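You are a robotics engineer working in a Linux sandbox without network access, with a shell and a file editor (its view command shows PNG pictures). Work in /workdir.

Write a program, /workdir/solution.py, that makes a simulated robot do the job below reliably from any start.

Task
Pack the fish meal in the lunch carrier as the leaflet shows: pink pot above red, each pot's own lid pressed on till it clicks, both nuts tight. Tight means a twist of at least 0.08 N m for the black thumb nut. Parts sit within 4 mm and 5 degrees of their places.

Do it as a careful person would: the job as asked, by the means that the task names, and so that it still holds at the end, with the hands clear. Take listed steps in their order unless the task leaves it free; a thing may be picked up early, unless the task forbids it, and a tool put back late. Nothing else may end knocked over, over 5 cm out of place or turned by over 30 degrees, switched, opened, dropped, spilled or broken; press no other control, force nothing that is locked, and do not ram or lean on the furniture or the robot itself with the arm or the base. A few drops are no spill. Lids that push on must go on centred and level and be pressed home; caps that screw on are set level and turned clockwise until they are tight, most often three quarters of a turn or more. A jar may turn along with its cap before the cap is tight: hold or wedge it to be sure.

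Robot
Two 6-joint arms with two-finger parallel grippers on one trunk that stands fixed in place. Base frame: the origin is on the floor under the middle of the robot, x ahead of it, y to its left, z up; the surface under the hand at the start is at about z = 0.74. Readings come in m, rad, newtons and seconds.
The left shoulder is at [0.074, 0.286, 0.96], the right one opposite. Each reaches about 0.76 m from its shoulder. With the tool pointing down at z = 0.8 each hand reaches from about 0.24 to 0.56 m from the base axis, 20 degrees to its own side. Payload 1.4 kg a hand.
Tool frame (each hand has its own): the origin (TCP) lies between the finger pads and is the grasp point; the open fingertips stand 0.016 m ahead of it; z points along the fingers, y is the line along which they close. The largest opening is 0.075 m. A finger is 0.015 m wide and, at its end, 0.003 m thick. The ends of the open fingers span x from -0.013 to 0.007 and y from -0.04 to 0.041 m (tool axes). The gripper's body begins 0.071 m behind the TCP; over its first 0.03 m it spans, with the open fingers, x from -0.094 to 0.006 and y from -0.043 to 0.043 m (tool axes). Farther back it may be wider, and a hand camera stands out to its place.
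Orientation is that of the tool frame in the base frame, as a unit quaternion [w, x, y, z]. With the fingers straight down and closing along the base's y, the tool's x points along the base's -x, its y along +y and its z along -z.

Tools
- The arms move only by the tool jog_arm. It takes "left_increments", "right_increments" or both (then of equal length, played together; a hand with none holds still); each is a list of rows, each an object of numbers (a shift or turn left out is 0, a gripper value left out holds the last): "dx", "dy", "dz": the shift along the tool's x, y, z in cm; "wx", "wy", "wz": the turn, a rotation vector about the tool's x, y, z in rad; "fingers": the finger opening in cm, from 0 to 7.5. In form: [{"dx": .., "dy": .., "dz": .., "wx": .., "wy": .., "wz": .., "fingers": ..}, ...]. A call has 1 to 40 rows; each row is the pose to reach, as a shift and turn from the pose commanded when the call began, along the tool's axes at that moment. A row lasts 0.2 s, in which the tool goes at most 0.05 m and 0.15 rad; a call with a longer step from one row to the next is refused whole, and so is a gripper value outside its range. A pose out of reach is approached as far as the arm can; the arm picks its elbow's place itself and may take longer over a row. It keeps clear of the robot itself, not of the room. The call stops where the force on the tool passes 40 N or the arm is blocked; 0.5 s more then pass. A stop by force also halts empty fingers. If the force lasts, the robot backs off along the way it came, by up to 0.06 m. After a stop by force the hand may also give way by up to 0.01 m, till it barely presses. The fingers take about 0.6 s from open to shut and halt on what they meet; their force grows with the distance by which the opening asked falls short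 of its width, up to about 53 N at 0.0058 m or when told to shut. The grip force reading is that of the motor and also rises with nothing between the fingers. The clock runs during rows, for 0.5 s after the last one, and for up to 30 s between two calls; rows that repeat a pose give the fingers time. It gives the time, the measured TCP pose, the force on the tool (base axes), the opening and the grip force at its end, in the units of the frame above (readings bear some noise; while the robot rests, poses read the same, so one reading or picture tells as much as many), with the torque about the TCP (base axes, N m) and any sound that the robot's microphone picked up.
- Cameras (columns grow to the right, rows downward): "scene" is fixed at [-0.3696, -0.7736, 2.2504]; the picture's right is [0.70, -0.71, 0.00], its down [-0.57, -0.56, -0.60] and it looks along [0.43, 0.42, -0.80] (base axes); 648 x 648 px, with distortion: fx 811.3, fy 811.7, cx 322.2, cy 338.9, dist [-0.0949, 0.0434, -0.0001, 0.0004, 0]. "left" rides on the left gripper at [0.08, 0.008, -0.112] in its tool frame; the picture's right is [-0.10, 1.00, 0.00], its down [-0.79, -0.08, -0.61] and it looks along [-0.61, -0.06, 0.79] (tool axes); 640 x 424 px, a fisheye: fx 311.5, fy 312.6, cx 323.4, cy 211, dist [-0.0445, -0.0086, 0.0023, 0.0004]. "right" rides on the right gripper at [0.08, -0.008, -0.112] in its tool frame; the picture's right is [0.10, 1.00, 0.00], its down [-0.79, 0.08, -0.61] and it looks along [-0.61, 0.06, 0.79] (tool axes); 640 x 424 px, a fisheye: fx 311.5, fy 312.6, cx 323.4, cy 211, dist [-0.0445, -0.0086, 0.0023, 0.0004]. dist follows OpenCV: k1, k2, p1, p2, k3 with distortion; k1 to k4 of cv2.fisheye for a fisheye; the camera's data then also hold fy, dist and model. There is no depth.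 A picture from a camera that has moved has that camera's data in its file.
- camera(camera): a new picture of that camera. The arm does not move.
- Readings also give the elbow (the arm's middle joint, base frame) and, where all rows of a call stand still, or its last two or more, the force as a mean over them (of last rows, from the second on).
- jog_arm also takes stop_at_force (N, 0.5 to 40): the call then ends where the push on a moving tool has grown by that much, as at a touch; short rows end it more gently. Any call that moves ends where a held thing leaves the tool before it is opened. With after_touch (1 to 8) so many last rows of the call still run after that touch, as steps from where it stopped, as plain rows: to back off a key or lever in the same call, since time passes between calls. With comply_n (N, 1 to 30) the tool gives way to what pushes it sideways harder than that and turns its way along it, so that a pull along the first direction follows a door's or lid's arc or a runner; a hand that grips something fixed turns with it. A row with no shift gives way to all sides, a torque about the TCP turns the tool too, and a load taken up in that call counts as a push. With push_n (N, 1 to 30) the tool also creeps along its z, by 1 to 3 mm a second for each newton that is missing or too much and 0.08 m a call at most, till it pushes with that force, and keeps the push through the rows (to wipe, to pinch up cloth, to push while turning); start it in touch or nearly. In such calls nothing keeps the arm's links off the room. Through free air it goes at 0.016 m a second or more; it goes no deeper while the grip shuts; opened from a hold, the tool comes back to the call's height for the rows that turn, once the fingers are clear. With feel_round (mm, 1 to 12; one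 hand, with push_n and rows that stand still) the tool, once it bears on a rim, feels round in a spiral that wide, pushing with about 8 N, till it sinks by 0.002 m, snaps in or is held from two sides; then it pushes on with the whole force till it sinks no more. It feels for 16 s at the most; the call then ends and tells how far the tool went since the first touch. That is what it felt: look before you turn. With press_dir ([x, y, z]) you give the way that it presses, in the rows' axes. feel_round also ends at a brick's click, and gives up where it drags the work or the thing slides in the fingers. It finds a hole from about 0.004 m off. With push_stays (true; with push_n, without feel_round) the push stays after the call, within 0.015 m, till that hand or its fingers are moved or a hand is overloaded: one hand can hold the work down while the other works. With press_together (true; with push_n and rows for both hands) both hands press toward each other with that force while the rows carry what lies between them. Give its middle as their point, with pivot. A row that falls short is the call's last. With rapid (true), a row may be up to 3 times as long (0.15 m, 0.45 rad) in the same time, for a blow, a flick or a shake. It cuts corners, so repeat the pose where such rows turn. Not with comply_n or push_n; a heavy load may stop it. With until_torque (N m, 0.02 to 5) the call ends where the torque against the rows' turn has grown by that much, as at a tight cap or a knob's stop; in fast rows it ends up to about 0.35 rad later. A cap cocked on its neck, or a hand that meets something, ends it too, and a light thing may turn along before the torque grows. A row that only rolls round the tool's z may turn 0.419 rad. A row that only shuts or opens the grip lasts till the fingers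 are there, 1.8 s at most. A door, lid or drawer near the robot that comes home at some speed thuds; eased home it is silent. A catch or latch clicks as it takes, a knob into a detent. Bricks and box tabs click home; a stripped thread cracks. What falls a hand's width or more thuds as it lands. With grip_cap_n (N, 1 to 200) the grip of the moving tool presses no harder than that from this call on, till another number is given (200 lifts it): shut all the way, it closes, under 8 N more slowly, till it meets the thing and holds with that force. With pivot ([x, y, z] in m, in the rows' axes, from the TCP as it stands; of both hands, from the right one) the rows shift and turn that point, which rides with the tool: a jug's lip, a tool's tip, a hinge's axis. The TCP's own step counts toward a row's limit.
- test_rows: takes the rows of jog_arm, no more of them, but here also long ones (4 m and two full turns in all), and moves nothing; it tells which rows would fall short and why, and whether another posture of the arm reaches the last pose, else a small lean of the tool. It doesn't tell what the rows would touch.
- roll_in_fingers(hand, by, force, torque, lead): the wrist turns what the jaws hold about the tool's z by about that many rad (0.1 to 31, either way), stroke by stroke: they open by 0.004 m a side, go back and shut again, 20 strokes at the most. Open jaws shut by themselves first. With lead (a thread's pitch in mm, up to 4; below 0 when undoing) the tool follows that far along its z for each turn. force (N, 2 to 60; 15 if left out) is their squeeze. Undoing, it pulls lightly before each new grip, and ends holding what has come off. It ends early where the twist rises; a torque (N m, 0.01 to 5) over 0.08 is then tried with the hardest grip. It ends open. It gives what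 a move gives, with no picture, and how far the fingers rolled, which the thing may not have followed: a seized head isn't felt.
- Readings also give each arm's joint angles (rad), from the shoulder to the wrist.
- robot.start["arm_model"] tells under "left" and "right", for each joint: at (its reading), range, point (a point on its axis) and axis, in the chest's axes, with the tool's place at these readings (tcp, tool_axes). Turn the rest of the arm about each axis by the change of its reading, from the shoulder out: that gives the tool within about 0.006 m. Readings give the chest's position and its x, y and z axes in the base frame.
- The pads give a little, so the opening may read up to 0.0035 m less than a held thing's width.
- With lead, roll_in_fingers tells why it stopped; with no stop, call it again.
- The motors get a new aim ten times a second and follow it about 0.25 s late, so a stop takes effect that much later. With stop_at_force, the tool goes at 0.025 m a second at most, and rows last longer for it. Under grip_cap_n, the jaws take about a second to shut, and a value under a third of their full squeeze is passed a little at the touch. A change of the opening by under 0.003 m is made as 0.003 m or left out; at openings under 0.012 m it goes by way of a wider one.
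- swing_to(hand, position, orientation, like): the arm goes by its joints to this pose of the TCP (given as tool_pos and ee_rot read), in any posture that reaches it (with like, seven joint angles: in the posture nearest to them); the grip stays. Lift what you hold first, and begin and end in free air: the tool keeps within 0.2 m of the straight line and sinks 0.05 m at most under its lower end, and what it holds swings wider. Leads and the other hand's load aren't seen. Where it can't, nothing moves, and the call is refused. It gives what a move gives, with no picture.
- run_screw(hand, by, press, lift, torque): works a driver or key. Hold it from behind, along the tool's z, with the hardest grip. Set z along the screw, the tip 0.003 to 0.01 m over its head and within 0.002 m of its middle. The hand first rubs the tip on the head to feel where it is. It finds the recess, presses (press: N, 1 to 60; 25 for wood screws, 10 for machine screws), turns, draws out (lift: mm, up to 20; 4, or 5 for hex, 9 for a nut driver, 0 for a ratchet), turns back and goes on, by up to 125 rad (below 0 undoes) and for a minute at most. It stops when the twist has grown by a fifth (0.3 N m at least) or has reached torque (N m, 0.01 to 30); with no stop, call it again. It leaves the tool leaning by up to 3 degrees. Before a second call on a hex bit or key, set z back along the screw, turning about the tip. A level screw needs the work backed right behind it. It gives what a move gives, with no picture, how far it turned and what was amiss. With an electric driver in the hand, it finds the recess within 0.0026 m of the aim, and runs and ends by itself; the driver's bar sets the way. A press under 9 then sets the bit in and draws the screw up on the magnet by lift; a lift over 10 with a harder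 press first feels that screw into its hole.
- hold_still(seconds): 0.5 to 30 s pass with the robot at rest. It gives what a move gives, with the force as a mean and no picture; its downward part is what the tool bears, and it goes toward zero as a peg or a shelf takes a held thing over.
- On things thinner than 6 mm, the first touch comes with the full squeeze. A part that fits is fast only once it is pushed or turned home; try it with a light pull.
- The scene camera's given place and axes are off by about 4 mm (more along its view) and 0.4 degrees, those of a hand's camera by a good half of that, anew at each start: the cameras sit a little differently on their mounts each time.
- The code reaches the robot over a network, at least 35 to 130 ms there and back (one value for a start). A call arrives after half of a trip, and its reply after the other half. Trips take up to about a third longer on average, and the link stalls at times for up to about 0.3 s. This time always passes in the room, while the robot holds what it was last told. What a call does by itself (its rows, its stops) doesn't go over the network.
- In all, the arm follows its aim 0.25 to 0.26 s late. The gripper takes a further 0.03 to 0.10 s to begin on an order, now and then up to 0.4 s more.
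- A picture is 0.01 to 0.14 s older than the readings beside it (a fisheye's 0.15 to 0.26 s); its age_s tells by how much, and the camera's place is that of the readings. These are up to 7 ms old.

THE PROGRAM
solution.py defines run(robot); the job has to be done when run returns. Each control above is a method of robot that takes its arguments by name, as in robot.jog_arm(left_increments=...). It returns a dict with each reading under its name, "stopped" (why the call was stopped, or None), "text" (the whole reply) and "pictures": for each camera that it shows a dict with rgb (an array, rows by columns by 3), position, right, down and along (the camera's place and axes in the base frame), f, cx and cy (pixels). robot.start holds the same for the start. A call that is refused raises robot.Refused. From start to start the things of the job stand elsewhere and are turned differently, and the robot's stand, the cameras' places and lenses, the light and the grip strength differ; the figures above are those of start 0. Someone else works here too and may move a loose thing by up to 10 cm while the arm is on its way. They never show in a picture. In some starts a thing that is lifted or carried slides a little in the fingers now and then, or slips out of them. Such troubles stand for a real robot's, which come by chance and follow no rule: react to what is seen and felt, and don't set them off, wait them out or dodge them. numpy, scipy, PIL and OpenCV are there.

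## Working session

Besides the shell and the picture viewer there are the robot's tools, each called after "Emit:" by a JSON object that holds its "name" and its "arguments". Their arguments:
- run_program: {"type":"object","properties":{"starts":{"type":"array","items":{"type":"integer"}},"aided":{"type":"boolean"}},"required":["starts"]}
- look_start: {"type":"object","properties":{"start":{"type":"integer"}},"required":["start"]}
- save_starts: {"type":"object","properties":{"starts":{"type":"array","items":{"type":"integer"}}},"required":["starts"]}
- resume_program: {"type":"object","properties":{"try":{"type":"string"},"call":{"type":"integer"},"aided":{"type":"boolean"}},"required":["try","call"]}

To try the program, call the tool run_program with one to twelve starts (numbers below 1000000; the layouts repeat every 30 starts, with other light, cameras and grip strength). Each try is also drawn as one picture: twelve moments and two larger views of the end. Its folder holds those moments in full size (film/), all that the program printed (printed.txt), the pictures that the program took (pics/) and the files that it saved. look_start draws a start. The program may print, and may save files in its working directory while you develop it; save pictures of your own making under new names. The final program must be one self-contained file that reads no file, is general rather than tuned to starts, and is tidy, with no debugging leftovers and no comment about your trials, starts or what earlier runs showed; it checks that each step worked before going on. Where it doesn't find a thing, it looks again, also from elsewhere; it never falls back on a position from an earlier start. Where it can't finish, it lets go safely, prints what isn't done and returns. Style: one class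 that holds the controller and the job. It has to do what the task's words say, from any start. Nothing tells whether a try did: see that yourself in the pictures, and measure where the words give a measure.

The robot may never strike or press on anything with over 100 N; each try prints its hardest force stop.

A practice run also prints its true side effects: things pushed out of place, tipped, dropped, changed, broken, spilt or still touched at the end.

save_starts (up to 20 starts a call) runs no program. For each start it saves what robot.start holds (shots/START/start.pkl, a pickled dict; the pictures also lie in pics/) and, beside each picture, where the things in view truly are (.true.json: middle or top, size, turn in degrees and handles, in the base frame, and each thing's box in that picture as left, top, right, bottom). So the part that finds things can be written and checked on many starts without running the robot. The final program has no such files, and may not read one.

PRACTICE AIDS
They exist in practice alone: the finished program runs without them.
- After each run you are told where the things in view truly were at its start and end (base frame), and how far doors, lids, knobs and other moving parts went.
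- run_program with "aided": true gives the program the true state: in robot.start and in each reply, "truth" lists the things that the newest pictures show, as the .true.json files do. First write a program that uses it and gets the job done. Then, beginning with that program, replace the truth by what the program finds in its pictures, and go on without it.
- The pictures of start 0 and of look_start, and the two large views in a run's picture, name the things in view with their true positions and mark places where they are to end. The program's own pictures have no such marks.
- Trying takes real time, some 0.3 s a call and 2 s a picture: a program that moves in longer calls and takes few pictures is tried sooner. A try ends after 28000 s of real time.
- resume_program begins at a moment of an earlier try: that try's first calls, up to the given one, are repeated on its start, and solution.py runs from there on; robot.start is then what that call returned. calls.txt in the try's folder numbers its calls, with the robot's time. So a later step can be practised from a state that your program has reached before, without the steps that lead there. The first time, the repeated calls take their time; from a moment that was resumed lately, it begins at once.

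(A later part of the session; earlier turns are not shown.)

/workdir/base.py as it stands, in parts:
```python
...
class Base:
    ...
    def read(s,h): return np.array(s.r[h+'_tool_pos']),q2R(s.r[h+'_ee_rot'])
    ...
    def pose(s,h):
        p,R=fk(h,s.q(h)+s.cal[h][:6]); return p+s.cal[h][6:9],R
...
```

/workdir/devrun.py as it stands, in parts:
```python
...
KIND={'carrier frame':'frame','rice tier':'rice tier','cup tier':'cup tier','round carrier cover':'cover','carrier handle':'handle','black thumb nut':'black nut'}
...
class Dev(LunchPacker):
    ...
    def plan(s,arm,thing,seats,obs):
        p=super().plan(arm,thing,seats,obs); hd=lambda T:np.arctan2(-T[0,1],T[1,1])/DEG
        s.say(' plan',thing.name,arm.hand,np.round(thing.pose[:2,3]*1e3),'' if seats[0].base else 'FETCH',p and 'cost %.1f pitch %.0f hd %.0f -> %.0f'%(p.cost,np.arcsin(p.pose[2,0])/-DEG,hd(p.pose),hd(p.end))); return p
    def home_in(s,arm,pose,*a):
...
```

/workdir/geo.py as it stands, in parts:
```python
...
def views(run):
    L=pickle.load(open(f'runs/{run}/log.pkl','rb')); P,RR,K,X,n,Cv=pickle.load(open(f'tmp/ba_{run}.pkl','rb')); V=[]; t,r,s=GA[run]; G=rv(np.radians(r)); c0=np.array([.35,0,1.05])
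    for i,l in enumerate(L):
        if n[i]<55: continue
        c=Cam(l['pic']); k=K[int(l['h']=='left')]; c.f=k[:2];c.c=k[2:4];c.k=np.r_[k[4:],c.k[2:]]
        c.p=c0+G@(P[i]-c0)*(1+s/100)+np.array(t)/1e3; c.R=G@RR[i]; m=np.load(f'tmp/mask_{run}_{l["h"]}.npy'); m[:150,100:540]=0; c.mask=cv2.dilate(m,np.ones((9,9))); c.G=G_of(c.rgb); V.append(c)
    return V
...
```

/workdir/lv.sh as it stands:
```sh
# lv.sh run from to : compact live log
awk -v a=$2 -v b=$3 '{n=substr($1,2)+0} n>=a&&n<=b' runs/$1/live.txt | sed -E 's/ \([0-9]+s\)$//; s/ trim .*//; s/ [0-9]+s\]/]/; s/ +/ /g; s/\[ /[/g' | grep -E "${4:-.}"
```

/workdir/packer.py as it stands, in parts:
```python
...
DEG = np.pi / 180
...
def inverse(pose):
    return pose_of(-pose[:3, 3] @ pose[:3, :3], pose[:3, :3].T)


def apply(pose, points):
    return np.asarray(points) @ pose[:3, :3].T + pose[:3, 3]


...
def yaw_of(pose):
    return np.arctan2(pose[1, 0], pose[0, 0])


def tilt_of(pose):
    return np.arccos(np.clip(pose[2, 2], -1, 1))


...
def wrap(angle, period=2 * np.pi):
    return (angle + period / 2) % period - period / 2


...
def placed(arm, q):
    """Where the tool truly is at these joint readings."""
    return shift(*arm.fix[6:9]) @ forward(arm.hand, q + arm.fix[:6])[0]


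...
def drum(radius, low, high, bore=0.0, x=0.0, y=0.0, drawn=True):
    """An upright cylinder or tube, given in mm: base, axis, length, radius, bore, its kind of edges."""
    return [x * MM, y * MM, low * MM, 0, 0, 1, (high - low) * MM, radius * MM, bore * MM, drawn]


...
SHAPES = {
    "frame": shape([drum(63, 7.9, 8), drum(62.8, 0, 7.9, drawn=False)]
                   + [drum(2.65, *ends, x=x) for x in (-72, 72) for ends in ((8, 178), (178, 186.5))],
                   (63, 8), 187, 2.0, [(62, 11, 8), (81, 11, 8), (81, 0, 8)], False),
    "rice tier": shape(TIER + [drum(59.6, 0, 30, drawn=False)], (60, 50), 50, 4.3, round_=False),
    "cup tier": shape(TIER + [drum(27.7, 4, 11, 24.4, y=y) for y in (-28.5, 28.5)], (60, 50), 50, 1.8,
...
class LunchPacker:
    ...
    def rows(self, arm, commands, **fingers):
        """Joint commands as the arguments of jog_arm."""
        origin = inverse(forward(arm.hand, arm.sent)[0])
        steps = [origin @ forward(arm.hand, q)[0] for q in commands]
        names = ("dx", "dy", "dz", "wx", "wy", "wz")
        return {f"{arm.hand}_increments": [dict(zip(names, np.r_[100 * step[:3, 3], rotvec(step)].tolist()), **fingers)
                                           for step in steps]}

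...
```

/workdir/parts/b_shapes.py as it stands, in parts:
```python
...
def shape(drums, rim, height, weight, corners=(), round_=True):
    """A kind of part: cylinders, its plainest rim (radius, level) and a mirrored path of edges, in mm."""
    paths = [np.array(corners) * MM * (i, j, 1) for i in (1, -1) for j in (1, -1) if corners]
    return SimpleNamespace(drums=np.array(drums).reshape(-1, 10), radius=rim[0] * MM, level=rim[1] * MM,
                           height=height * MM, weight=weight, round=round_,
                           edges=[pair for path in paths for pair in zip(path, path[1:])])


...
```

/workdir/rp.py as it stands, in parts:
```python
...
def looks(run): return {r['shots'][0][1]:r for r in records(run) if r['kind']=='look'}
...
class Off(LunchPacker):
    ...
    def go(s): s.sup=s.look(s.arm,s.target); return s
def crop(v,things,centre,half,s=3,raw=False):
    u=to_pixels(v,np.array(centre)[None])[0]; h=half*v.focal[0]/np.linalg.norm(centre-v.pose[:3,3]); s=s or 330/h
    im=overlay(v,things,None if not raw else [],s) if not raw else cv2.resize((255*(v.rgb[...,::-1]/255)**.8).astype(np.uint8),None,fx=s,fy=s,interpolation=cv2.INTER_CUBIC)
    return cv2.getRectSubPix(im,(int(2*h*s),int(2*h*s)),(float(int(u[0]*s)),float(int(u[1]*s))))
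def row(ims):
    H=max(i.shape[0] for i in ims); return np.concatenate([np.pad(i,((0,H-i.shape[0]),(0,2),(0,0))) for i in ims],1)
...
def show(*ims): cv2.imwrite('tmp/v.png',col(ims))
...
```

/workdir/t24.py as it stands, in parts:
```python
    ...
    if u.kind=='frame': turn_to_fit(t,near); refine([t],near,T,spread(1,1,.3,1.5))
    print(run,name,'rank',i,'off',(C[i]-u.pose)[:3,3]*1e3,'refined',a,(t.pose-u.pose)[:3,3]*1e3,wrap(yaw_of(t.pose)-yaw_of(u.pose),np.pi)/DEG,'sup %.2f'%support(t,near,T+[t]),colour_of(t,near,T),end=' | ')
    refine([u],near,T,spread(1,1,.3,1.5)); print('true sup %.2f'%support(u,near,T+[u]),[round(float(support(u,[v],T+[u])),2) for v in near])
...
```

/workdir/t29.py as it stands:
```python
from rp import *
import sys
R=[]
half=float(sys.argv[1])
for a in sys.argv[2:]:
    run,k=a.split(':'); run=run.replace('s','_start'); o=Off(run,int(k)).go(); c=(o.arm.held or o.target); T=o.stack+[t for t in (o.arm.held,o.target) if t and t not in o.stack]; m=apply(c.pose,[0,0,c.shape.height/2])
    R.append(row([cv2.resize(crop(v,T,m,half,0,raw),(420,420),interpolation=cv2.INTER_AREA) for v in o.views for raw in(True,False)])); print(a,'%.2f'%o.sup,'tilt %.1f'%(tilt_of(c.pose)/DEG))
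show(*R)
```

```bash
cd /workdir; sh lv.sh 022_start10 1640 1965 'STEP|plan|look|Trying|While|grip' | sed -E 's/ moved [^z]*z/ z/' | cut -c1-200 | head -70
```

```text
[1646] look r #362 frame sup 0.35 z 742.7 tilt 0.3 | held 0.39 [0.4 -0. -0.5] [-0.1 -0. 0. ] tilt 0.1 miss [-0.5 0.5 12.8] side 0.7 || T [-0.5 0.8 3.2] tilt 0 rel [1.2 -3.7 0.4] htilt 0
[1655] look r #364 frame sup 0.36 z 742.7 tilt 0.7 | held 0.40 [0. 0. 0.] [-0. 0. 0.] tilt 0.2 miss [-1.7 1.1 10.7] side 2.0 || T [0.3 0.6 3.2] tilt 0 rel [1.1 -3.7 0.8] htilt 1
[1660] look r #366 frame sup 0.36 z 743.2 tilt 0.6 | held 0.44 [-0.7 0.1 0.8] [0. 0.4 -0. ] tilt 0.5 miss [-0.5 2. 21.8] side 2.1 || T [0.3 -0.2 3.7] tilt 0 rel [1.3 -2.6 -0. ] htilt 0
[1665] look r #368 frame sup 0.36 z 743.2 tilt 0.7 | held 0.39 [0.1 -0.1 -0.1] [-0. -0.6 0. ] tilt 0.5 miss [-0.5 -0.3 20.2] side 0.5 || T [0.9 0.4 3.7] tilt 0 rel [1.1 -4.2 0.4] htilt 1
[1669] look r #370 frame sup 0.35 z 742.5 tilt 0.5 | held 0.40 [-0.3 0. 0.4] [-0. -0.2 0. ] tilt 0.4 miss [0.2 -0.1 17.6] side 0.2 || T [0.4 0.8 2.9] tilt 0 rel [0.9 -3.7 -0. ] htilt 1
[1676] look r #372 frame sup 0.35 z 743.0 tilt 0.5 | held 0.39 [0.4 -0. -0.5] [0.1 0.4 -0.1] tilt 0.4 miss [0.7 -0.9 13.2] side 1.2 || T [1. 1.9 3.5] tilt 0 rel [-0.4 -4.8 0.7] htilt 0
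[1686] look r #374 frame sup 0.35 z 743.2 tilt 0.5 | held 0.38 [0.1 0. -0.1] [-0.1 -0.3 0. ] tilt 0.3 miss [0.5 1.8 14.5] side 1.9 || T [0.8 0.6 3.7] tilt 0 rel [0.8 -3.9 0.9] htilt 1
[1691] look r #376 frame sup 0.36 z 743.3 tilt 0.5 | held 0.39 [-0.5 0. 0.6] [-0.1 -0. 0. ] tilt 0.3 miss [-1.2 1.5 12.5] side 1.9 || T [1.1 0. 3.7] tilt 0 rel [0.3 -3.1 -0.1] htilt 0
[1696] look r #378 frame sup 0.35 z 743.0 tilt 0.4 | held 0.39 [0.5 -0.1 -0.7] [0.1 -0. -0.1] tilt 0.1 miss [-0.4 -1.6 12.9] side 1.6 || T [1.2 0.4 3.5] tilt 0 rel [1.1 -5.1 0.4] htilt 0
[1706] look r #380 frame sup 0.36 z 742.2 tilt 0.3 | held 0.41 [-0.4 0.1 0.5] [-0.2 0.2 0.1] tilt 0.2 miss [0.4 -0.2 10.1] side 0.5 || T [-0. 1.4 2.7] tilt 0 rel [1.2 -3.1 0.8] htilt 1
[1711] look r #382 frame sup 0.35 z 743.4 tilt 0.4 | held 0.39 [0.9 -0.1 -1.1] [0.2 0.3 -0.1] tilt 1.0 miss [-0.7 -2.5 20.2] side 2.6 || T [1.2 0.9 3.9] tilt 0 rel [0.8 -4.8 -0.3] htilt 1
[1716] look r #384 frame sup 0.35 z 742.9 tilt 0.6 | held 0.44 [-0.5 0.1 0.5] [-0. 0.4 0. ] tilt 0.6 miss [1.5 1.1 22.4] side 1.9 || T [0. 0.4 3.4] tilt 0 rel [1. -3.6 0.7] htilt 1
[1722] look r #386 frame sup 0.35 z 742.7 tilt 0.7 | held 0.39 [0.3 -0.1 -0.3] [-0. -0.6 0. ] tilt 0.4 miss [-1. -0.1 15.7] side 1.0 || T [0.9 0.4 3.2] tilt 0 rel [0.5 -4.3 0.8] htilt 1
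[1728] look r #388 frame sup 0.36 z 743.1 tilt 0.4 | held 0.40 [-0.4 0. 0.5] [0. -0.2 -0. ] tilt 0.4 miss [-0.4 -0.1 13.2] side 0.4 || T [0.5 0.3 3.6] tilt 0 rel [0.5 -3.4 -0.3] htilt 1
[1737] look r #390 frame sup 0.36 z 742.5 tilt 0.3 | held 0.40 [-0.4 0.1 0.5] [-0.1 -0. 0. ] tilt 0.4 miss [0.6 0.2 9.7] side 0.7 || T [-0.3 1.3 3. ] tilt 0 rel [0.6 -2.6 0.4] htilt 1
[1742] look r #392 frame sup 0.36 z 742.1 tilt 0.5 | held 0.42 [1.1 -0.1 -1.5] [0. 1.1 -0. ] tilt 1.4 miss [0.1 -0.7 23.8] side 0.7 || T [-0.5 0.7 2.6] tilt 0 rel [0.8 -3.9 1.3] htilt 1
[1742] Trying again: the black nut does not go in
[1745] look r #394 - sup 0.40 | held 0.40 [-0.8 0.1 1.2] [0.1 -1.3 -0. ] tilt 1.6
[1762] look r #395 black nut sup 0.38 z 746.7 tilt 1.2 || T [2.1 2. 3.2] tilt 0
[1763] plan black nut right [626. -191.] cost 1.1 pitch 27 hd -10 -> 98
[1766] look r #396 black nut sup 0.39 z 745.8 tilt 0.2 || T [1.7 1.8 2.3] tilt 0
[1769] look r #397 black nut sup 0.35 z 745.3 tilt 1.4 || T [1.7 2. 1.8] tilt 0
[1777] look r #398 black nut sup 0.28 z 746.2 tilt 0.8 || T [-0.7 1. 2.7] tilt 0
[1778] grip 25.2 force 16.4
[1780] look r #399 - sup 0.45 | held 0.45 [-1.2 1.1 -1.2] [-0.7 -0.3 0.4] tilt 0.4
[1783] look r #400 frame sup 0.36 z 742.5 tilt 0.6 | held 0.40 [1. -0.1 -1.3] [-0.1 1. 0. ] tilt 1.4 miss [-0.3 -1. 27.1] side 1.0 || T [-0.1 1.7 3. ] tilt 0 rel [0.5 -4.4 0.4] htilt 1
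[1789] look r #402 frame sup 0.36 z 742.7 tilt 0.4 | held 0.39 [-0.1 0. 0.2] [-0.1 0.1 0.1] tilt 0.2 miss [-0.9 2. 20.2] side 2.2 || T [1.1 0.4 3.2] tilt 0 rel [0.6 -4.4 0.7] htilt 0
[1795] look r #404 frame sup 0.37 z 742.4 tilt 0.4 | held 0.39 [-0.1 -0. 0.1] [0.1 -0.1 -0.1] tilt 0.4 miss [-0.1 0.8 17. ] side 0.8 || T [1.6 0.2 2.9] tilt 0 rel [0.2 -3.8 0.5] htilt 0
[1802] look r #406 frame sup 0.36 z 742.6 tilt 0.2 | held 0.41 [0. 0. 0.] [0. 0.4 -0. ] tilt 0.3 miss [0.9 -1.3 13.6] side 1.6 || T [0.4 0.9 3.1] tilt 0 rel [0.5 -4.3 0.3] htilt 0
[1807] look r #408 frame sup 0.35 z 742.9 tilt 0.3 | held 0.39 [0.1 -0.1 -0.2] [0.1 -0.5 -0.1] tilt 0.6 miss [0. 0.3 13.6] side 0.3 || T [0.7 0.4 3.4] tilt 0 rel [0.6 -3.8 0.3] htilt 1
[1817] look r #410 frame sup 0.36 z 742.4 tilt 0.5 | held 0.40 [0.3 0. -0.3] [-0. 0.3 0. ] tilt 0.3 miss [0.7 0.7 10.7] side 0.9 || T [0.5 0.2 2.9] tilt 0 rel [0.6 -3.6 1.1] htilt 1
[1822] look r #412 frame sup 0.35 z 743.2 tilt 0.5 | held 0.40 [0. -0. -0.1] [-0. 0.5 0. ] tilt 1.1 miss [1.7 -1.2 20.2] side 2.0 || T [0.4 0.9 3.7] tilt 0 rel [1.3 -4.6 0.5] htilt 0
[1830] look r #414 frame sup 0.36 z 742.7 tilt 0.6 | held 0.39 [-0.2 0. 0.3] [-0.1 -0.5 0.1] tilt 0.5 miss [-1. 0.5 21.4] side 1.1 || T [0.7 0.3 3.2] tilt 0 rel [0.7 -4.3 0.6] htilt 1
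[1834] look r #416 frame sup 0.36 z 742.6 tilt 0.4 | held 0.42 [-0.5 0. 0.5] [0.3 0.4 -0.1] tilt 0.2 miss [-1.3 -0.2 16.3] side 1.3 || T [1.1 0.2 3.1] tilt 0 rel [0.4 -3.4 0.8] htilt 1
[1842] look r #418 frame sup 0.36 z 743.0 tilt 0.4 | held 0.38 [0.4 -0. -0.5] [-0.1 -0.4 0. ] tilt 0.3 miss [0.7 -0.8 12.2] side 1.1 || T [0.8 0.6 3.5] tilt 0 rel [1. -4.3 0.7] htilt 1
[1850] look r #420 frame sup 0.36 z 742.9 tilt 0.4 | held 0.39 [0.1 -0. -0.1] [-0. -0. 0.] tilt 0.4 miss [0.2 -0.5 11.7] side 0.5 || T [0. 0.6 3.4] tilt 0 rel [0.8 -3.6 0.3] htilt 0
[1860] look r #422 frame sup 0.35 z 742.6 tilt 0.7 | held 0.38 [0.1 0. -0.2] [-0.1 -0. 0.1] tilt 0.5 miss [0.1 0.4 10.8] side 0.4 || T [-0.2 0.9 3.1] tilt 0 rel [1.2 -4.1 0.9] htilt 1
[1865] look r #424 frame sup 0.36 z 743.9 tilt 0.6 | held 0.40 [0.4 -0. -0.5] [0.1 1. -0.1] tilt 1.2 miss [-1. 0.2 22.1] side 1.0 || T [-0.3 0.6 4.4] tilt 0 rel [1. -4. 0.3] htilt 0
[1869] look r #426 frame sup 0.37 z 742.7 tilt 0.6 | held 0.40 [-0.7 0. 0.9] [0. -1.4 0. ] tilt 1.3 miss [-1.5 2.6 21.1] side 3.0 || T [1.5 -0.2 3.2] tilt 0 rel [1.1 -4.4 0.4] htilt 1
[1879] look r #428 frame sup 0.36 z 742.6 tilt 0.4 | held 0.40 [-0.1 0.1 0.1] [-0.2 0.3 0.1] tilt 0.6 miss [1.8 -1.6 16.5] side 2.4 || T [0.2 1.4 3.1] tilt 0 rel [0.4 -3.9 0.9] htilt 1
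[1888] look r #430 frame sup 0.37 z 743.5 tilt 0.6 | held 0.37 [0.4 -0.1 -0.6] [0.2 -0. -0.1] tilt 0.6 miss [-1.2 0.3 13.2] side 1.2 || T [1.5 0.4 4. ] tilt 0 rel [1.1 -4.6 0.6] htilt 1
[1898] look r #432 frame sup 0.36 z 743.5 tilt 0.3 | held 0.41 [0.2 0. -0.2] [-0. 1. 0.] tilt 1.1 miss [1.2 -0.6 11.1] side 1.3 || T [1.4 -0.1 4. ] tilt 0 rel [0.5 -4.8 0.7] htilt 0
[1904] look r #434 frame sup 0.36 z 742.8 tilt 0.6 | held 0.44 [-0.6 0.1 0.8] [-0.1 -0.1 0. ] tilt 0.5 miss [1.1 1.4 13.8] side 1.8 || T [-0. 0.3 3.3] tilt 0 rel [0.9 -3.2 0.1] htilt 1
[1914] look r #436 frame sup 0.36 z 743.1 tilt 0.6 | held 0.38 [0.1 -0. -0.1] [0. -1. -0.] tilt 0.9 miss [-0.9 -1.3 12.7] side 1.6 || T [-0.2 1. 3.5] tilt 0 rel [1.2 -3.7 -0.1] htilt 1
[1924] look r #438 frame sup 0.35 z 742.4 tilt 0.3 | held 0.41 [0.2 -0. -0.3] [0.1 0.3 -0. ] tilt 0.2 miss [1. -0.9 10. ] side 1.3 || T [-0.2 1.5 2.9] tilt 0 rel [1.7 -3.8 0.7] htilt 0
[1929] look r #440 frame sup 0.37 z 743.1 tilt 0.6 | held 0.41 [0.2 -0. -0.3] [-0.1 0.8 0. ] tilt 1.2 miss [-0.3 1. 22.2] side 1.1 || T [-0.3 0.8 3.6] tilt 0 rel [1.8 -4.1 0.5] htilt 0
[1935] look r #442 frame sup 0.35 z 743.6 tilt 0.5 | held 0.41 [-0.2 0. 0.2] [0.1 -0.4 -0. ] tilt 0.7 miss [-0.4 1.4 20.5] side 1.5 || T [1.7 0.4 4.1] tilt 0 rel [0.8 -4.4 0.9] htilt 1
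[1941] look r #444 frame sup 0.36 z 742.8 tilt 0.5 | held 0.40 [0.2 -0. -0.2] [-0. 0.2 0. ] tilt 0.0 miss [0.3 0.2 18.2] side 0.3 || T [1.1 0.2 3.2] tilt 0 rel [0.9 -4.4 0.5] htilt 1
[1946] look r #446 frame sup 0.36 z 743.0 tilt 0.4 | held 0.39 [0.2 -0. -0.1] [0. -0.5 -0. ] tilt 0.3 miss [0. -0.5 12.7] side 0.5 || T [0.9 0.1 3.5] tilt 0 rel [0.7 -4.9 0.2] htilt 1
[1956] look r #448 frame sup 0.35 z 742.1 tilt 0.1 | held 0.40 [0.1 0.1 -0.1] [0. 0.9 -0. ] tilt 0.7 miss [0.2 -0.8 10.4] side 0.9 || T [0.2 0.5 2.6] tilt 0 rel [1. -4.3 1.2] htilt 1
[1961] look r #450 frame sup 0.36 z 743.0 tilt 0.7 | held 0.42 [-0.8 0.1 1. ] [-0. -0.3 0. ] tilt 0.6 miss [0.3 1.5 17.6] side 1.5 || T [-0.4 0.6 3.5] tilt 0 rel [1.2 -3.1 0.8] htilt 0
[1961] Trying again: the black nut does not go in
[1964] look r #452 - sup 0.40 | held 0.40 [-0.4 0. 0.6] [0. -1.1 -0. ] tilt 1.2
```

```bash
cd /workdir; python3 t29.py 0.03 022s10:368 022s10:386 022s10:390 022s10:446; sh lv.sh 022_start10 1560 1646 'STEP|plan|look' | sed -E 's/ moved [^z]*z/ z/' | cut -c1-200;  sh lv.sh 022_start10 2180 2300 'STEP|plan|look|Try' | sed -E 's/ moved [^z]*z/ z/' | cut -c1-200 | head -20
```

```text
022s10:368 0.36 tilt 0.5
022s10:386 0.35 tilt 0.4
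022s10:390 0.36 tilt 0.4
022s10:446 0.36 tilt 0.3
[1566] look r #338 frame sup 0.36 z 742.5 tilt 0.3 | held 0.38 [-0.2 0. 0.3] [-0.3 -0.2 0.1] tilt 0.5 miss [-0.6 0.4 19.4] side 0.7 || T [-0.1 1.4 3. ] tilt 0 rel [1.1 -3.7 1. ] htilt 0
[1571] look r #340 frame sup 0.36 z 742.5 tilt 0.4 | held 0.41 [-0.5 0. 0.6] [0.2 -0.2 -0.1] tilt 0.5 miss [-0.7 1.6 14.9] side 1.7 || T [0.1 1. 3. ] tilt 0 rel [0.8 -2.9 0.4] htilt 1
[1581] look r #342 frame sup 0.35 z 742.9 tilt 0.2 | held 0.37 [0.2 -0. -0.2] [0.1 0.4 -0. ] tilt 0.4 miss [-0.9 -0.3 11.9] side 1.0 || T [1. 0.4 3.4] tilt 0 rel [0.4 -3.3 -0.3] htilt 0
[1586] look r #344 frame sup 0.36 z 742.6 tilt 0.4 | held 0.38 [0.5 -0.1 -0.7] [0. -0.3 -0. ] tilt 0.2 miss [0.4 -2.5 12.9] side 2.5 || T [-0.1 1.2 3.1] tilt 0 rel [0.7 -4.3 0.4] htilt 0
[1597] look r #346 frame sup 0.36 z 742.8 tilt 0.3 | held 0.40 [-0.2 0. 0.2] [-0. 0. 0.] tilt 0.1 miss [0. 1. 11.9] side 1.0 || T [0.7 0.3 3.3] tilt 0 rel [0.9 -3.8 0.6] htilt 0
[1601] look r #348 frame sup 0.35 z 743.4 tilt 0.4 | held 0.39 [0.2 -0. -0.3] [-0. 0.2 0. ] tilt 0.1 miss [-0.1 0.4 12.2] side 0.4 || T [1.3 0. 3.9] tilt 0 rel [0.4 -4.1 -0.2] htilt 0
[1611] look r #350 frame sup 0.36 z 742.1 tilt 0.4 | held 0.39 [-0.1 0. 0.1] [-0. -0. 0.] tilt 0.4 miss [0.5 0.3 10.7] side 0.5 || T [1. 0.1 2.6] tilt 0 rel [1.1 -4.1 1.2] htilt 1
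[1616] look r #352 frame sup 0.36 z 742.4 tilt 0.2 | held 0.40 [0.4 -0. -0.5] [0. 0.4 -0. ] tilt 0.6 miss [0.8 -1.6 23.2] side 1.7 || T [0.7 0.8 2.9] tilt 0 rel [1.2 -5.4 1. ] htilt 0
[1622] look r #354 frame sup 0.36 z 742.7 tilt 0.3 | held 0.43 [-0.2 0.1 0.2] [-0.1 0.6 0.1] tilt 0.8 miss [0.3 -0. 20.3] side 0.3 || T [0.3 0.4 3.2] tilt 0 rel [0.8 -4.1 0.9] htilt 1
[1626] look r #356 frame sup 0.36 z 742.3 tilt 0.4 | held 0.39 [-0.3 -0.1 0.5] [0.1 -1. -0.1] tilt 1.2 miss [-0.9 1.1 16.2] side 1.4 || T [1.6 0.7 2.8] tilt 0 rel [0.3 -3.7 0.7] htilt 1
[1631] look r #358 frame sup 0.35 z 742.7 tilt 0.2 | held 0.41 [-0.4 0.1 0.5] [-0. 0. 0.] tilt 0.1 miss [1.2 0.6 12.6] side 1.3 || T [-0.1 -0. 3.2] tilt 0 rel [0.9 -1.9 -0.4] htilt 0
[1637] look r #360 frame sup 0.35 z 742.6 tilt 0.1 | held 0.38 [0.6 -0.1 -0.8] [0.1 0.2 -0.1] tilt 0.5 miss [0.5 -1.9 12.3] side 2.0 || T [-0.4 1.4 3.1] tilt 0 rel [1.1 -3.7 1.2] htilt 0
[1646] look r #362 frame sup 0.35 z 742.7 tilt 0.3 | held 0.39 [0.4 -0. -0.5] [-0.1 -0. 0. ] tilt 0.1 miss [-0.5 0.5 12.8] side 0.7 || T [-0.5 0.8 3.2] tilt 0 rel [1.2 -3.7 0.4] htilt 0
[2188] look r #510 frame sup 0.35 z 740.8 tilt 0.6 | held 0.41 [-0.3 0.1 0.5] [-0.1 -0.6 0.1] tilt 0.8 miss [0.9 1.7 10.6] side 1.9 || T [0.2 1.5 1.3] tilt 0 rel [0.3 -4.3 2. ] htilt 1
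[2193] look r #512 frame sup 0.35 z 741.9 tilt 0.2 | held 0.32 [-0.6 0.1 0.5] [-0.2 -2.5 0.1] tilt 2.2 miss [-0.7 0.4 17.6] side 0.9 || T [0.3 1.1 2.4] tilt 0 rel [0.2 -3.2 1.6] htilt 1
[2193] Trying again: the black nut does not go in
[2196] look r #514 - sup 0.41 | held 0.41 [-0. -0.1 0.4] [0.3 1.2 -0.2] tilt 1.1
[2212] look r #515 black nut sup 0.36 z 746.5 tilt 1.8 || T [1.4 -0.6 3. ] tilt 0
[2213] plan black nut right [632. -193.] cost 1.9 pitch 45 hd -0 -> 88
[2216] look r #516 black nut sup 0.41 z 745.8 tilt 0.9 || T [0.7 2.1 2.3] tilt 0
[2220] look r #517 black nut sup 0.39 z 744.8 tilt 2.4 || T [1.1 1.5 1.3] tilt 0
[2226] look r #518 black nut sup 0.32 z 745.2 tilt 1.2 || T [1.3 1.1 1.7] tilt 0
[2229] look r #519 - sup 0.33 | held 0.33 [2.4 -0.2 1.2] [-0.3 6.6 0.2] tilt 6.1
[2232] look r #520 frame sup 0.37 z 741.9 tilt 0.6 | held 0.36 [0.2 0.6 -0.1] [0.1 0.3 -0.1] tilt 0.7 miss [3.1 -0.4 24.7] side 3.2 || T [0.1 0.9 2.4] tilt 0 rel [1.6 -0.2 -1.8] htilt 5
[2240] look r #522 frame sup 0.38 z 742.3 tilt 0.1 | held 0.35 [-0.1 0.2 0.1] [-0. -0.2 0. ] tilt 0.3 miss [-0.1 0.5 23.1] side 0.5 || T [0.1 0.8 2.8] tilt 0 rel [1.3 -0. -2.8] htilt 5
[2246] look r #524 frame sup 0.38 z 741.9 tilt 0.3 | held 0.36 [-0.1 0.1 0.2] [0. -0. -0.] tilt 0.1 miss [-0.5 1.3 15.8] side 1.4 || T [1.3 0.2 2.4] tilt 0 rel [1.4 0.7 -2.9] htilt 5
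[2250] look r #526 frame sup 0.38 z 742.2 tilt 0.1 | held 0.35 [-0.1 0.1 0.1] [-0. 0. 0.] tilt 0.3 miss [-0.3 1.5 13. ] side 1.5 || T [1.6 -0.2 2.7] tilt 0 rel [0.6 -0.5 -2.9] htilt 5
[2262] look r #528 frame sup 0.38 z 742.6 tilt 0.1 | held 0.35 [-0.1 0.1 0.2] [0. 0. -0.] tilt 0.1 miss [0.9 -0.4 12.9] side 1.0 || T [0.8 0.6 3.1] tilt 0 rel [1.1 0.9 -2.9] htilt 5
[2267] look r #530 frame sup 0.37 z 742.4 tilt 0.4 | held 0.33 [0. 0.1 -0. ] [0.1 -0. -0.1] tilt 0.1 miss [0.7 -1. 13.6] side 1.2 || T [0.2 1.3 2.9] tilt 0 rel [1.2 0.5 -2.4] htilt 5
[2272] look r #532 frame sup 0.37 z 742.7 tilt 0.3 | held 0.35 [0. -0. -0.] [0. 0.1 -0. ] tilt 0.1 miss [0.5 0.2 14. ] side 0.6 || T [-0.1 1.3 3.2] tilt 0 rel [1. 0.7 -2.9] htilt 5
[2283] look r #534 frame sup 0.38 z 742.4 tilt 0.0 | held 0.35 [-0. -0. 0.] [0.1 -0. -0.1] tilt 0.9 miss [-0.3 2.7 7. ] side 2.7 || T [1.1 0.2 2.9] tilt 0 rel [0.9 0.8 -3. ] htilt 6
[2288] look r #536 frame sup 0.37 z 742.8 tilt 0.3 | held 0.34 [0.1 -0.1 -0.1] [0. 0. -0.] tilt 0.8 miss [-0.3 -0.2 19. ] side 0.4 || T [0.8 0.5 3.3] tilt 0 rel [1.9 0.3 -2.7] htilt 5
[2292] look r #538 frame sup 0.38 z 742.0 tilt 0.4 | held 0.34 [-0.1 -0. 0.2] [-0. -0.1 0. ] tilt 0.3 miss [-0.3 -0.5 20.1] side 0.6 || T [1.4 0.1 2.5] tilt 0 rel [0.6 0.2 -2.4] htilt 5
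```

View /workdir/tmp/v.png

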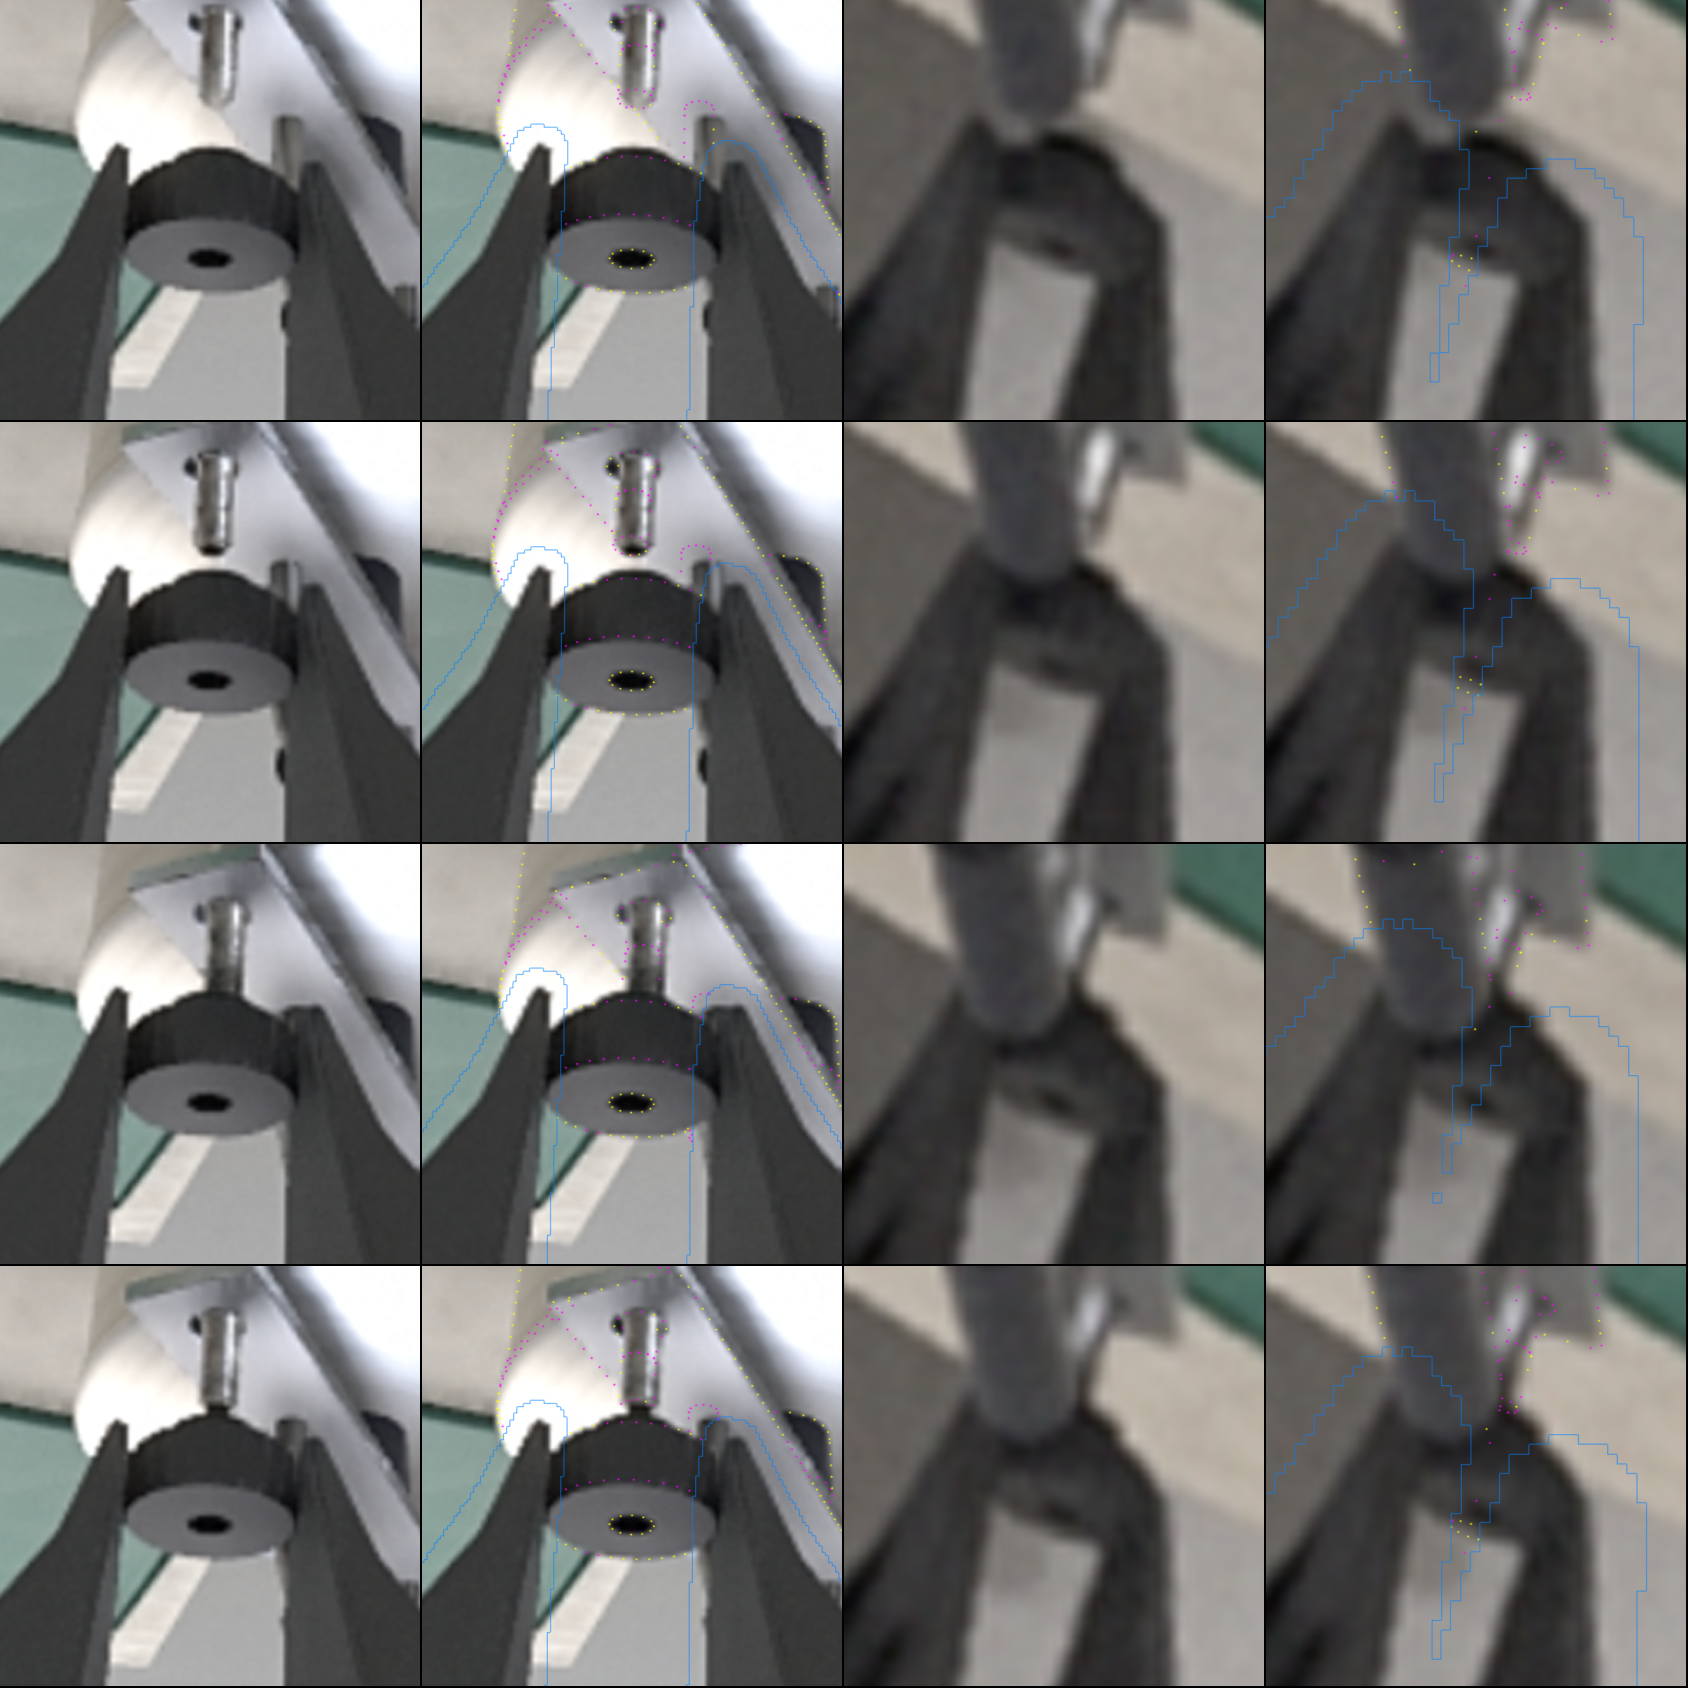

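```bash
cd /workdir; cat > t40.py <<'E'
"""held-thing error along the own camera's line of sight, per insert"""
from rp import *
import sys,re
from devrun import KIND
kind=sys.argv[1]
for run in sorted(glob.glob('runs/%s_*'%sys.argv[2])):
    run=run[5:]; rows=[]; 
    def flush():
        if rows:
            a=np.array(rows); print(run[4:],'#%d'%a[0,0],'n',len(a),'pitch %.0f'%a[0,1],'along(h) first %.1f med %.1f'%(a[0,2],np.median(a[:,2])),'across %.1f z %.1f'%tuple(np.median(a[:,3:5],0)),'| tool xyz first',np.round(a[0,5:8],1),'med',np.round(np.median(a[:,5:8],0),1),'sup %.2f'%a[:,8].mean())
        rows.clear()
    for k,r in looks(run).items():
        s=pickle.loads(r['after']); arm=s['arms'][r['hand']]; h=arm.held
        if not h or h.kind!=kind: flush(); continue
        if r['target'] is None: continue
        tg=s['things'][r['target']]; T=[t for sh in r['shots'] for t in sh[5]]
        def true(th):
            c=[t for t in T if KIND.get(t['name'],t['name']).replace('dip ','') in(th.name,th.kind)]
            return min(c,key=lambda t:np.linalg.norm(np.array(t['centre'])-th.pose[:3,3])) if c else None
        a,b=true(tg),true(h)
        if not(a and b): continue
        mid=lambda t:apply(t.pose,[0,0,t.shape.height/2]); rel=(mid(h)-b['centre']-mid(tg)+a['centre'])*1e3
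        tool=placed(arm,arm.q); d=mid(h)-apply(tool,arm.mount[:3,3]); d[2]=0; d/=np.linalg.norm(d)
        rows.append([k,np.arcsin(tool[2,0])/-DEG,rel@d,np.cross(d,rel)[2],rel[2],*(apply(inverse(tool),mid(h))*1e3),r['support']])
    flush(); looks.cache_clear()
E
python3 t40.py nut 022; python3 t40.py nut 021
```

```text
start10 #298 n 5 pitch 26 along(h) first -1.8 med 0.4 across 0.3 z 0.7 | tool xyz first [-0.8  0.2 12.6] med [-2.2  0.3 14.3] sup 0.34
start10 #336 n 29 pitch 26 along(h) first -4.6 med -3.9 across -0.0 z 0.6 | tool xyz first [-0.1 -0.1  9.2] med [-0.1 -0.1  9.2] sup 0.36
start10 #400 n 26 pitch 26 along(h) first -4.4 med -4.3 across 0.0 z 0.5 | tool xyz first [ 0.9 -0.1 10.2] med [ 0.9 -0.1 10.1] sup 0.36
start10 #458 n 28 pitch 31 along(h) first -3.8 med -4.4 across -0.2 z 1.6 | tool xyz first [ 0.6 -0.  11.6] med [ 1.2 -0.1 10.7] sup 0.35
start10 #520 n 13 pitch 50 along(h) first -0.2 med 0.5 across -1.1 z -2.8 | tool xyz first [ 0.2 -1.3 14.9] med [-0.2 -0.9 15.5] sup 0.38
start11 #303 n 5 pitch 20 along(h) first -1.5 med -0.6 across 0.4 z 0.8 | tool xyz first [-0.7  0.5 14.2] med [-0.9  0.5 14.5] sup 0.36
start11 #345 n 6 pitch 14 along(h) first 1.9 med 1.9 across -0.5 z -1.4 | tool xyz first [-1.8  0.5 13.4] med [-2.2  0.5 14. ] sup 0.35
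start4 #305 n 7 pitch 15 along(h) first 3.8 med 1.6 across -0.9 z 1.6 | tool xyz first [-1.8  0.4 14.3] med [-1.5  0.4 13.8] sup 0.32
start4 #347 n 8 pitch 20 along(h) first 1.5 med 0.9 across 1.3 z 0.3 | tool xyz first [-0.4  0.3 15.6] med [-0.4  0.3 15.6] sup 0.34
start5 #307 n 8 pitch 15 along(h) first 0.5 med 0.1 across -1.2 z 1.4 | tool xyz first [ 0.2  0.4 13.4] med [ 0.5  0.4 13. ] sup 0.34
start6 #330 n 7 pitch 23 along(h) first -2.7 med -2.5 across -2.2 z 1.9 | tool xyz first [ 1.4  0.8 16.7] med [ 1.2  0.7 17. ] sup 0.31
start6 #354 n 7 pitch 27 along(h) first 0.9 med 0.7 across -1.7 z 2.4 | tool xyz first [ 0.   0.4 10.7] med [-0.   0.4 10.7] sup 0.28
start6 #400 n 13 pitch 20 along(h) first 3.6 med 1.6 across -0.8 z 0.1 | tool xyz first [ 0.3  0.5 14. ] med [-0.2  0.5 15. ] sup 0.32
start7 #302 n 7 pitch 16 along(h) first -2.4 med -1.4 across -1.9 z 2.0 | tool xyz first [-1.5 -0.6 16.1] med [-1.5 -0.6 16.1] sup 0.33
start7 #344 n 7 pitch 20 along(h) first 2.2 med 2.5 across -0.1 z -0.1 | tool xyz first [-2.9  0.2 13.8] med [-3.5  0.2 14.7] sup 0.33
start8 #281 n 5 pitch 23 along(h) first -2.1 med -2.2 across -1.7 z 1.7 | tool xyz first [ 0.9  0.4 13.2] med [ 0.9  0.4 13.1] sup 0.32
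start8 #319 n 5 pitch 21 along(h) first -0.3 med 0.5 across 0.9 z 0.7 | tool xyz first [-0.2  0.2 14.6] med [-0.7  0.2 15.4] sup 0.32
start0 #288 n 6 pitch 15 along(h) first 0.2 med 0.3 across 0.8 z -0.4 | tool xyz first [-1.   0.5 15.3] med [-1.2  0.6 15.7] sup 0.33
start0 #356 n 13 pitch 14 along(h) first 0.1 med 0.4 across -0.9 z 1.0 | tool xyz first [-0.2  0.4 12.8] med [ 0.1  0.4 12.5] sup 0.32
start3 #267 n 8 pitch 20 along(h) first -2.1 med -1.0 across 1.2 z 0.6 | tool xyz first [-1.3  0.4 12.1] med [-1.7  0.4 12.6] sup 0.33
```

```bash
cd /workdir; python3 - <<'E'
s=open('t40.py').read()
s=s.replace("rel=(mid(h)-b['centre']-mid(tg)+a['centre'])*1e3","""ends=[apply(tg.pose,[x,0,.187]) for x in(-.072,.072)]; e=min(ends,key=lambda p:np.linalg.norm(p-mid(h)))
        te=min([np.array(a['centre'])+[x*np.cos(a['yaw']*DEG),x*np.sin(a['yaw']*DEG),.0935] for x in(-.072,.072)],key=lambda p:np.linalg.norm(p-b['centre']))
        rel=(mid(h)-b['centre']-e+te)*1e3; ex=(e-te-mid(tg)+a['centre'])*1e3; tr=(b['centre']-te)*1e3""")
s=s.replace("*(apply(inverse(tool),mid(h))*1e3),r['support']])","*ex,wrap(yaw_of(tg.pose)-a['yaw']*DEG,np.pi)/DEG])").replace("tool xyz","rod err").replace("sup %.2f","yawerr %.1f")
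open('t41.py','w').write(s)
E
python3 t41.py nut 022; python3 t41.py nut 021
```

```text
start10 #298 n 5 pitch 26 along(h) first -2.3 med 0.9 across -0.1 z 0.7 | rod err first [-1.   0.  -0.6] med [-0.3  0.  -0.2] yawerr -0.2
start10 #336 n 29 pitch 26 along(h) first -3.8 med -3.2 across 0.0 z 1.1 | rod err first [ 0.5 -0.7 -0.6] med [ 0.2 -0.6 -0.5] yawerr -0.0
start10 #400 n 26 pitch 26 along(h) first -3.5 med -3.5 across 0.3 z 1.2 | rod err first [ 0.4 -0.9 -0.7] med [ 0.3 -0.7 -0.6] yawerr 0.0
start10 #458 n 28 pitch 31 along(h) first -4.7 med -4.8 across 0.2 z 1.5 | rod err first [0.6 1.  0.3] med [0.4 0.5 0.1] yawerr -0.0
start10 #520 n 13 pitch 50 along(h) first -1.1 med 0.4 across -1.1 z -3.0 | rod err first [0.1 0.8 0.5] med [-0.1  0.2  0.1] yawerr -0.2
start11 #303 n 5 pitch 20 along(h) first 0.3 med 0.8 across -0.2 z 0.1 | rod err first [-0.4 -2.1  1. ] med [-0.3 -1.5  0.8] yawerr 0.3
start11 #345 n 6 pitch 14 along(h) first 0.6 med 0.7 across -0.7 z -0.7 | rod err first [ 1.3 -0.2 -0.7] med [ 1.1 -0.2 -0.8] yawerr 0.9
start4 #305 n 7 pitch 15 along(h) first 1.6 med 2.0 across 0.5 z 1.1 | rod err first [ 0.4  2.3 -1.1] med [ 1.4 -0.4  0.9] yawerr 0.6
start4 #347 n 8 pitch 20 along(h) first 0.6 med -0.9 across -0.4 z 0.9 | rod err first [ 0.9 -0.4 -0.7] med [ 1.3  1.3 -0.2] yawerr 0.3
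start5 #307 n 8 pitch 15 along(h) first 0.8 med 0.7 across 0.7 z 0.1 | rod err first [ 1.7 -0.1  0.9] med [ 2.1 -0.1  1. ] yawerr -0.9
start6 #330 n 7 pitch 23 along(h) first -0.4 med -0.5 across -0.4 z -0.2 | rod err first [ 2.  -2.   2.1] med [ 2.1 -1.6  2. ] yawerr -0.5
start6 #354 n 7 pitch 27 along(h) first -0.9 med -0.8 across -1.1 z 1.2 | rod err first [ 1.7 -1.1  1.5] med [ 1.6 -0.7  1.3] yawerr -0.2
start6 #400 n 13 pitch 20 along(h) first 1.9 med 1.0 across -1.8 z 0.3 | rod err first [ 1.4 -1.6 -1.6] med [ 1.1  0.6 -0. ] yawerr -0.2
start7 #302 n 7 pitch 16 along(h) first -0.2 med 0.0 across -0.8 z 0.7 | rod err first [ 0.5 -2.1  1.4] med [ 0.9 -0.7  1.1] yawerr 0.4
start7 #344 n 7 pitch 20 along(h) first 1.8 med 1.8 across -2.5 z -0.7 | rod err first [0.7 1.6 0.5] med [1.1 2.3 0.7] yawerr 0.6
start8 #281 n 5 pitch 23 along(h) first -0.5 med -0.8 across -0.3 z 0.4 | rod err first [ 0.7 -1.4  1.1] med [ 1.6 -1.   1.2] yawerr -0.0
start8 #319 n 5 pitch 21 along(h) first -1.5 med -0.6 across -0.4 z 0.6 | rod err first [ 1.5  0.9 -0.3] med [ 1.5  1.2 -0.3] yawerr 0.6
start0 #288 n 6 pitch 15 along(h) first 0.4 med 0.4 across -1.2 z -1.1 | rod err first [-0.2  1.3  0.8] med [0.2 1.7 0.8] yawerr -0.4
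start0 #356 n 13 pitch 14 along(h) first 1.3 med 0.7 across -0.1 z 0.0 | rod err first [ 0.5 -1.1  0.8] med [ 1.  -0.7  0.7] yawerr -0.3
start3 #267 n 8 pitch 20 along(h) first -2.3 med -0.8 across 0.1 z 1.0 | rod err first [-1.  -0.4 -0.3] med [-1.1 -0.5 -0.2] yawerr 1.1
```

```bash
cd /workdir; python3 - <<'E'
from rp import *
import packer as P
ims=[];ims2=[]
SHAPES['nut'].drums[2]=drum(5.5,0,6)
for run,k in (('022_start10',522),('022_start10',460),('022_start10',368),('022_start6',356)):
    o=Off(run,k).go(); c=o.arm.held; v=o.views[0]; m=apply(c.pose,[0,0,.007])
    v.mask[:]=1
    v2=SimpleNamespace(**v.__dict__); v2.rgb=(255*(v.rgb/255)**.6).astype(np.uint8)
    ims.append(cv2.resize(crop(v2,[c],m,.018,0,True),(420,420))); ims2.append(cv2.resize(crop(v2,[c],m,.018,0,False),(420,420)))
    print(run,k,np.round(apply(inverse(o.tool(o.arm)),m)*1e3,1),tilt_of(c.pose)/DEG)
show(row(ims),row(ims2))
E
```

```text
022_start10 522 [ 1.7 -1.  13.7] 0.19817517088016864
022_start10 460 [ 1.5 -0.1 11.2] 0.8448591686006883
022_start10 368 [ 0.4 -0.2  9.3] 0.28115372187360976
022_start6 356 [ 0.9  0.4 10.3] 0.3063260884735298
```

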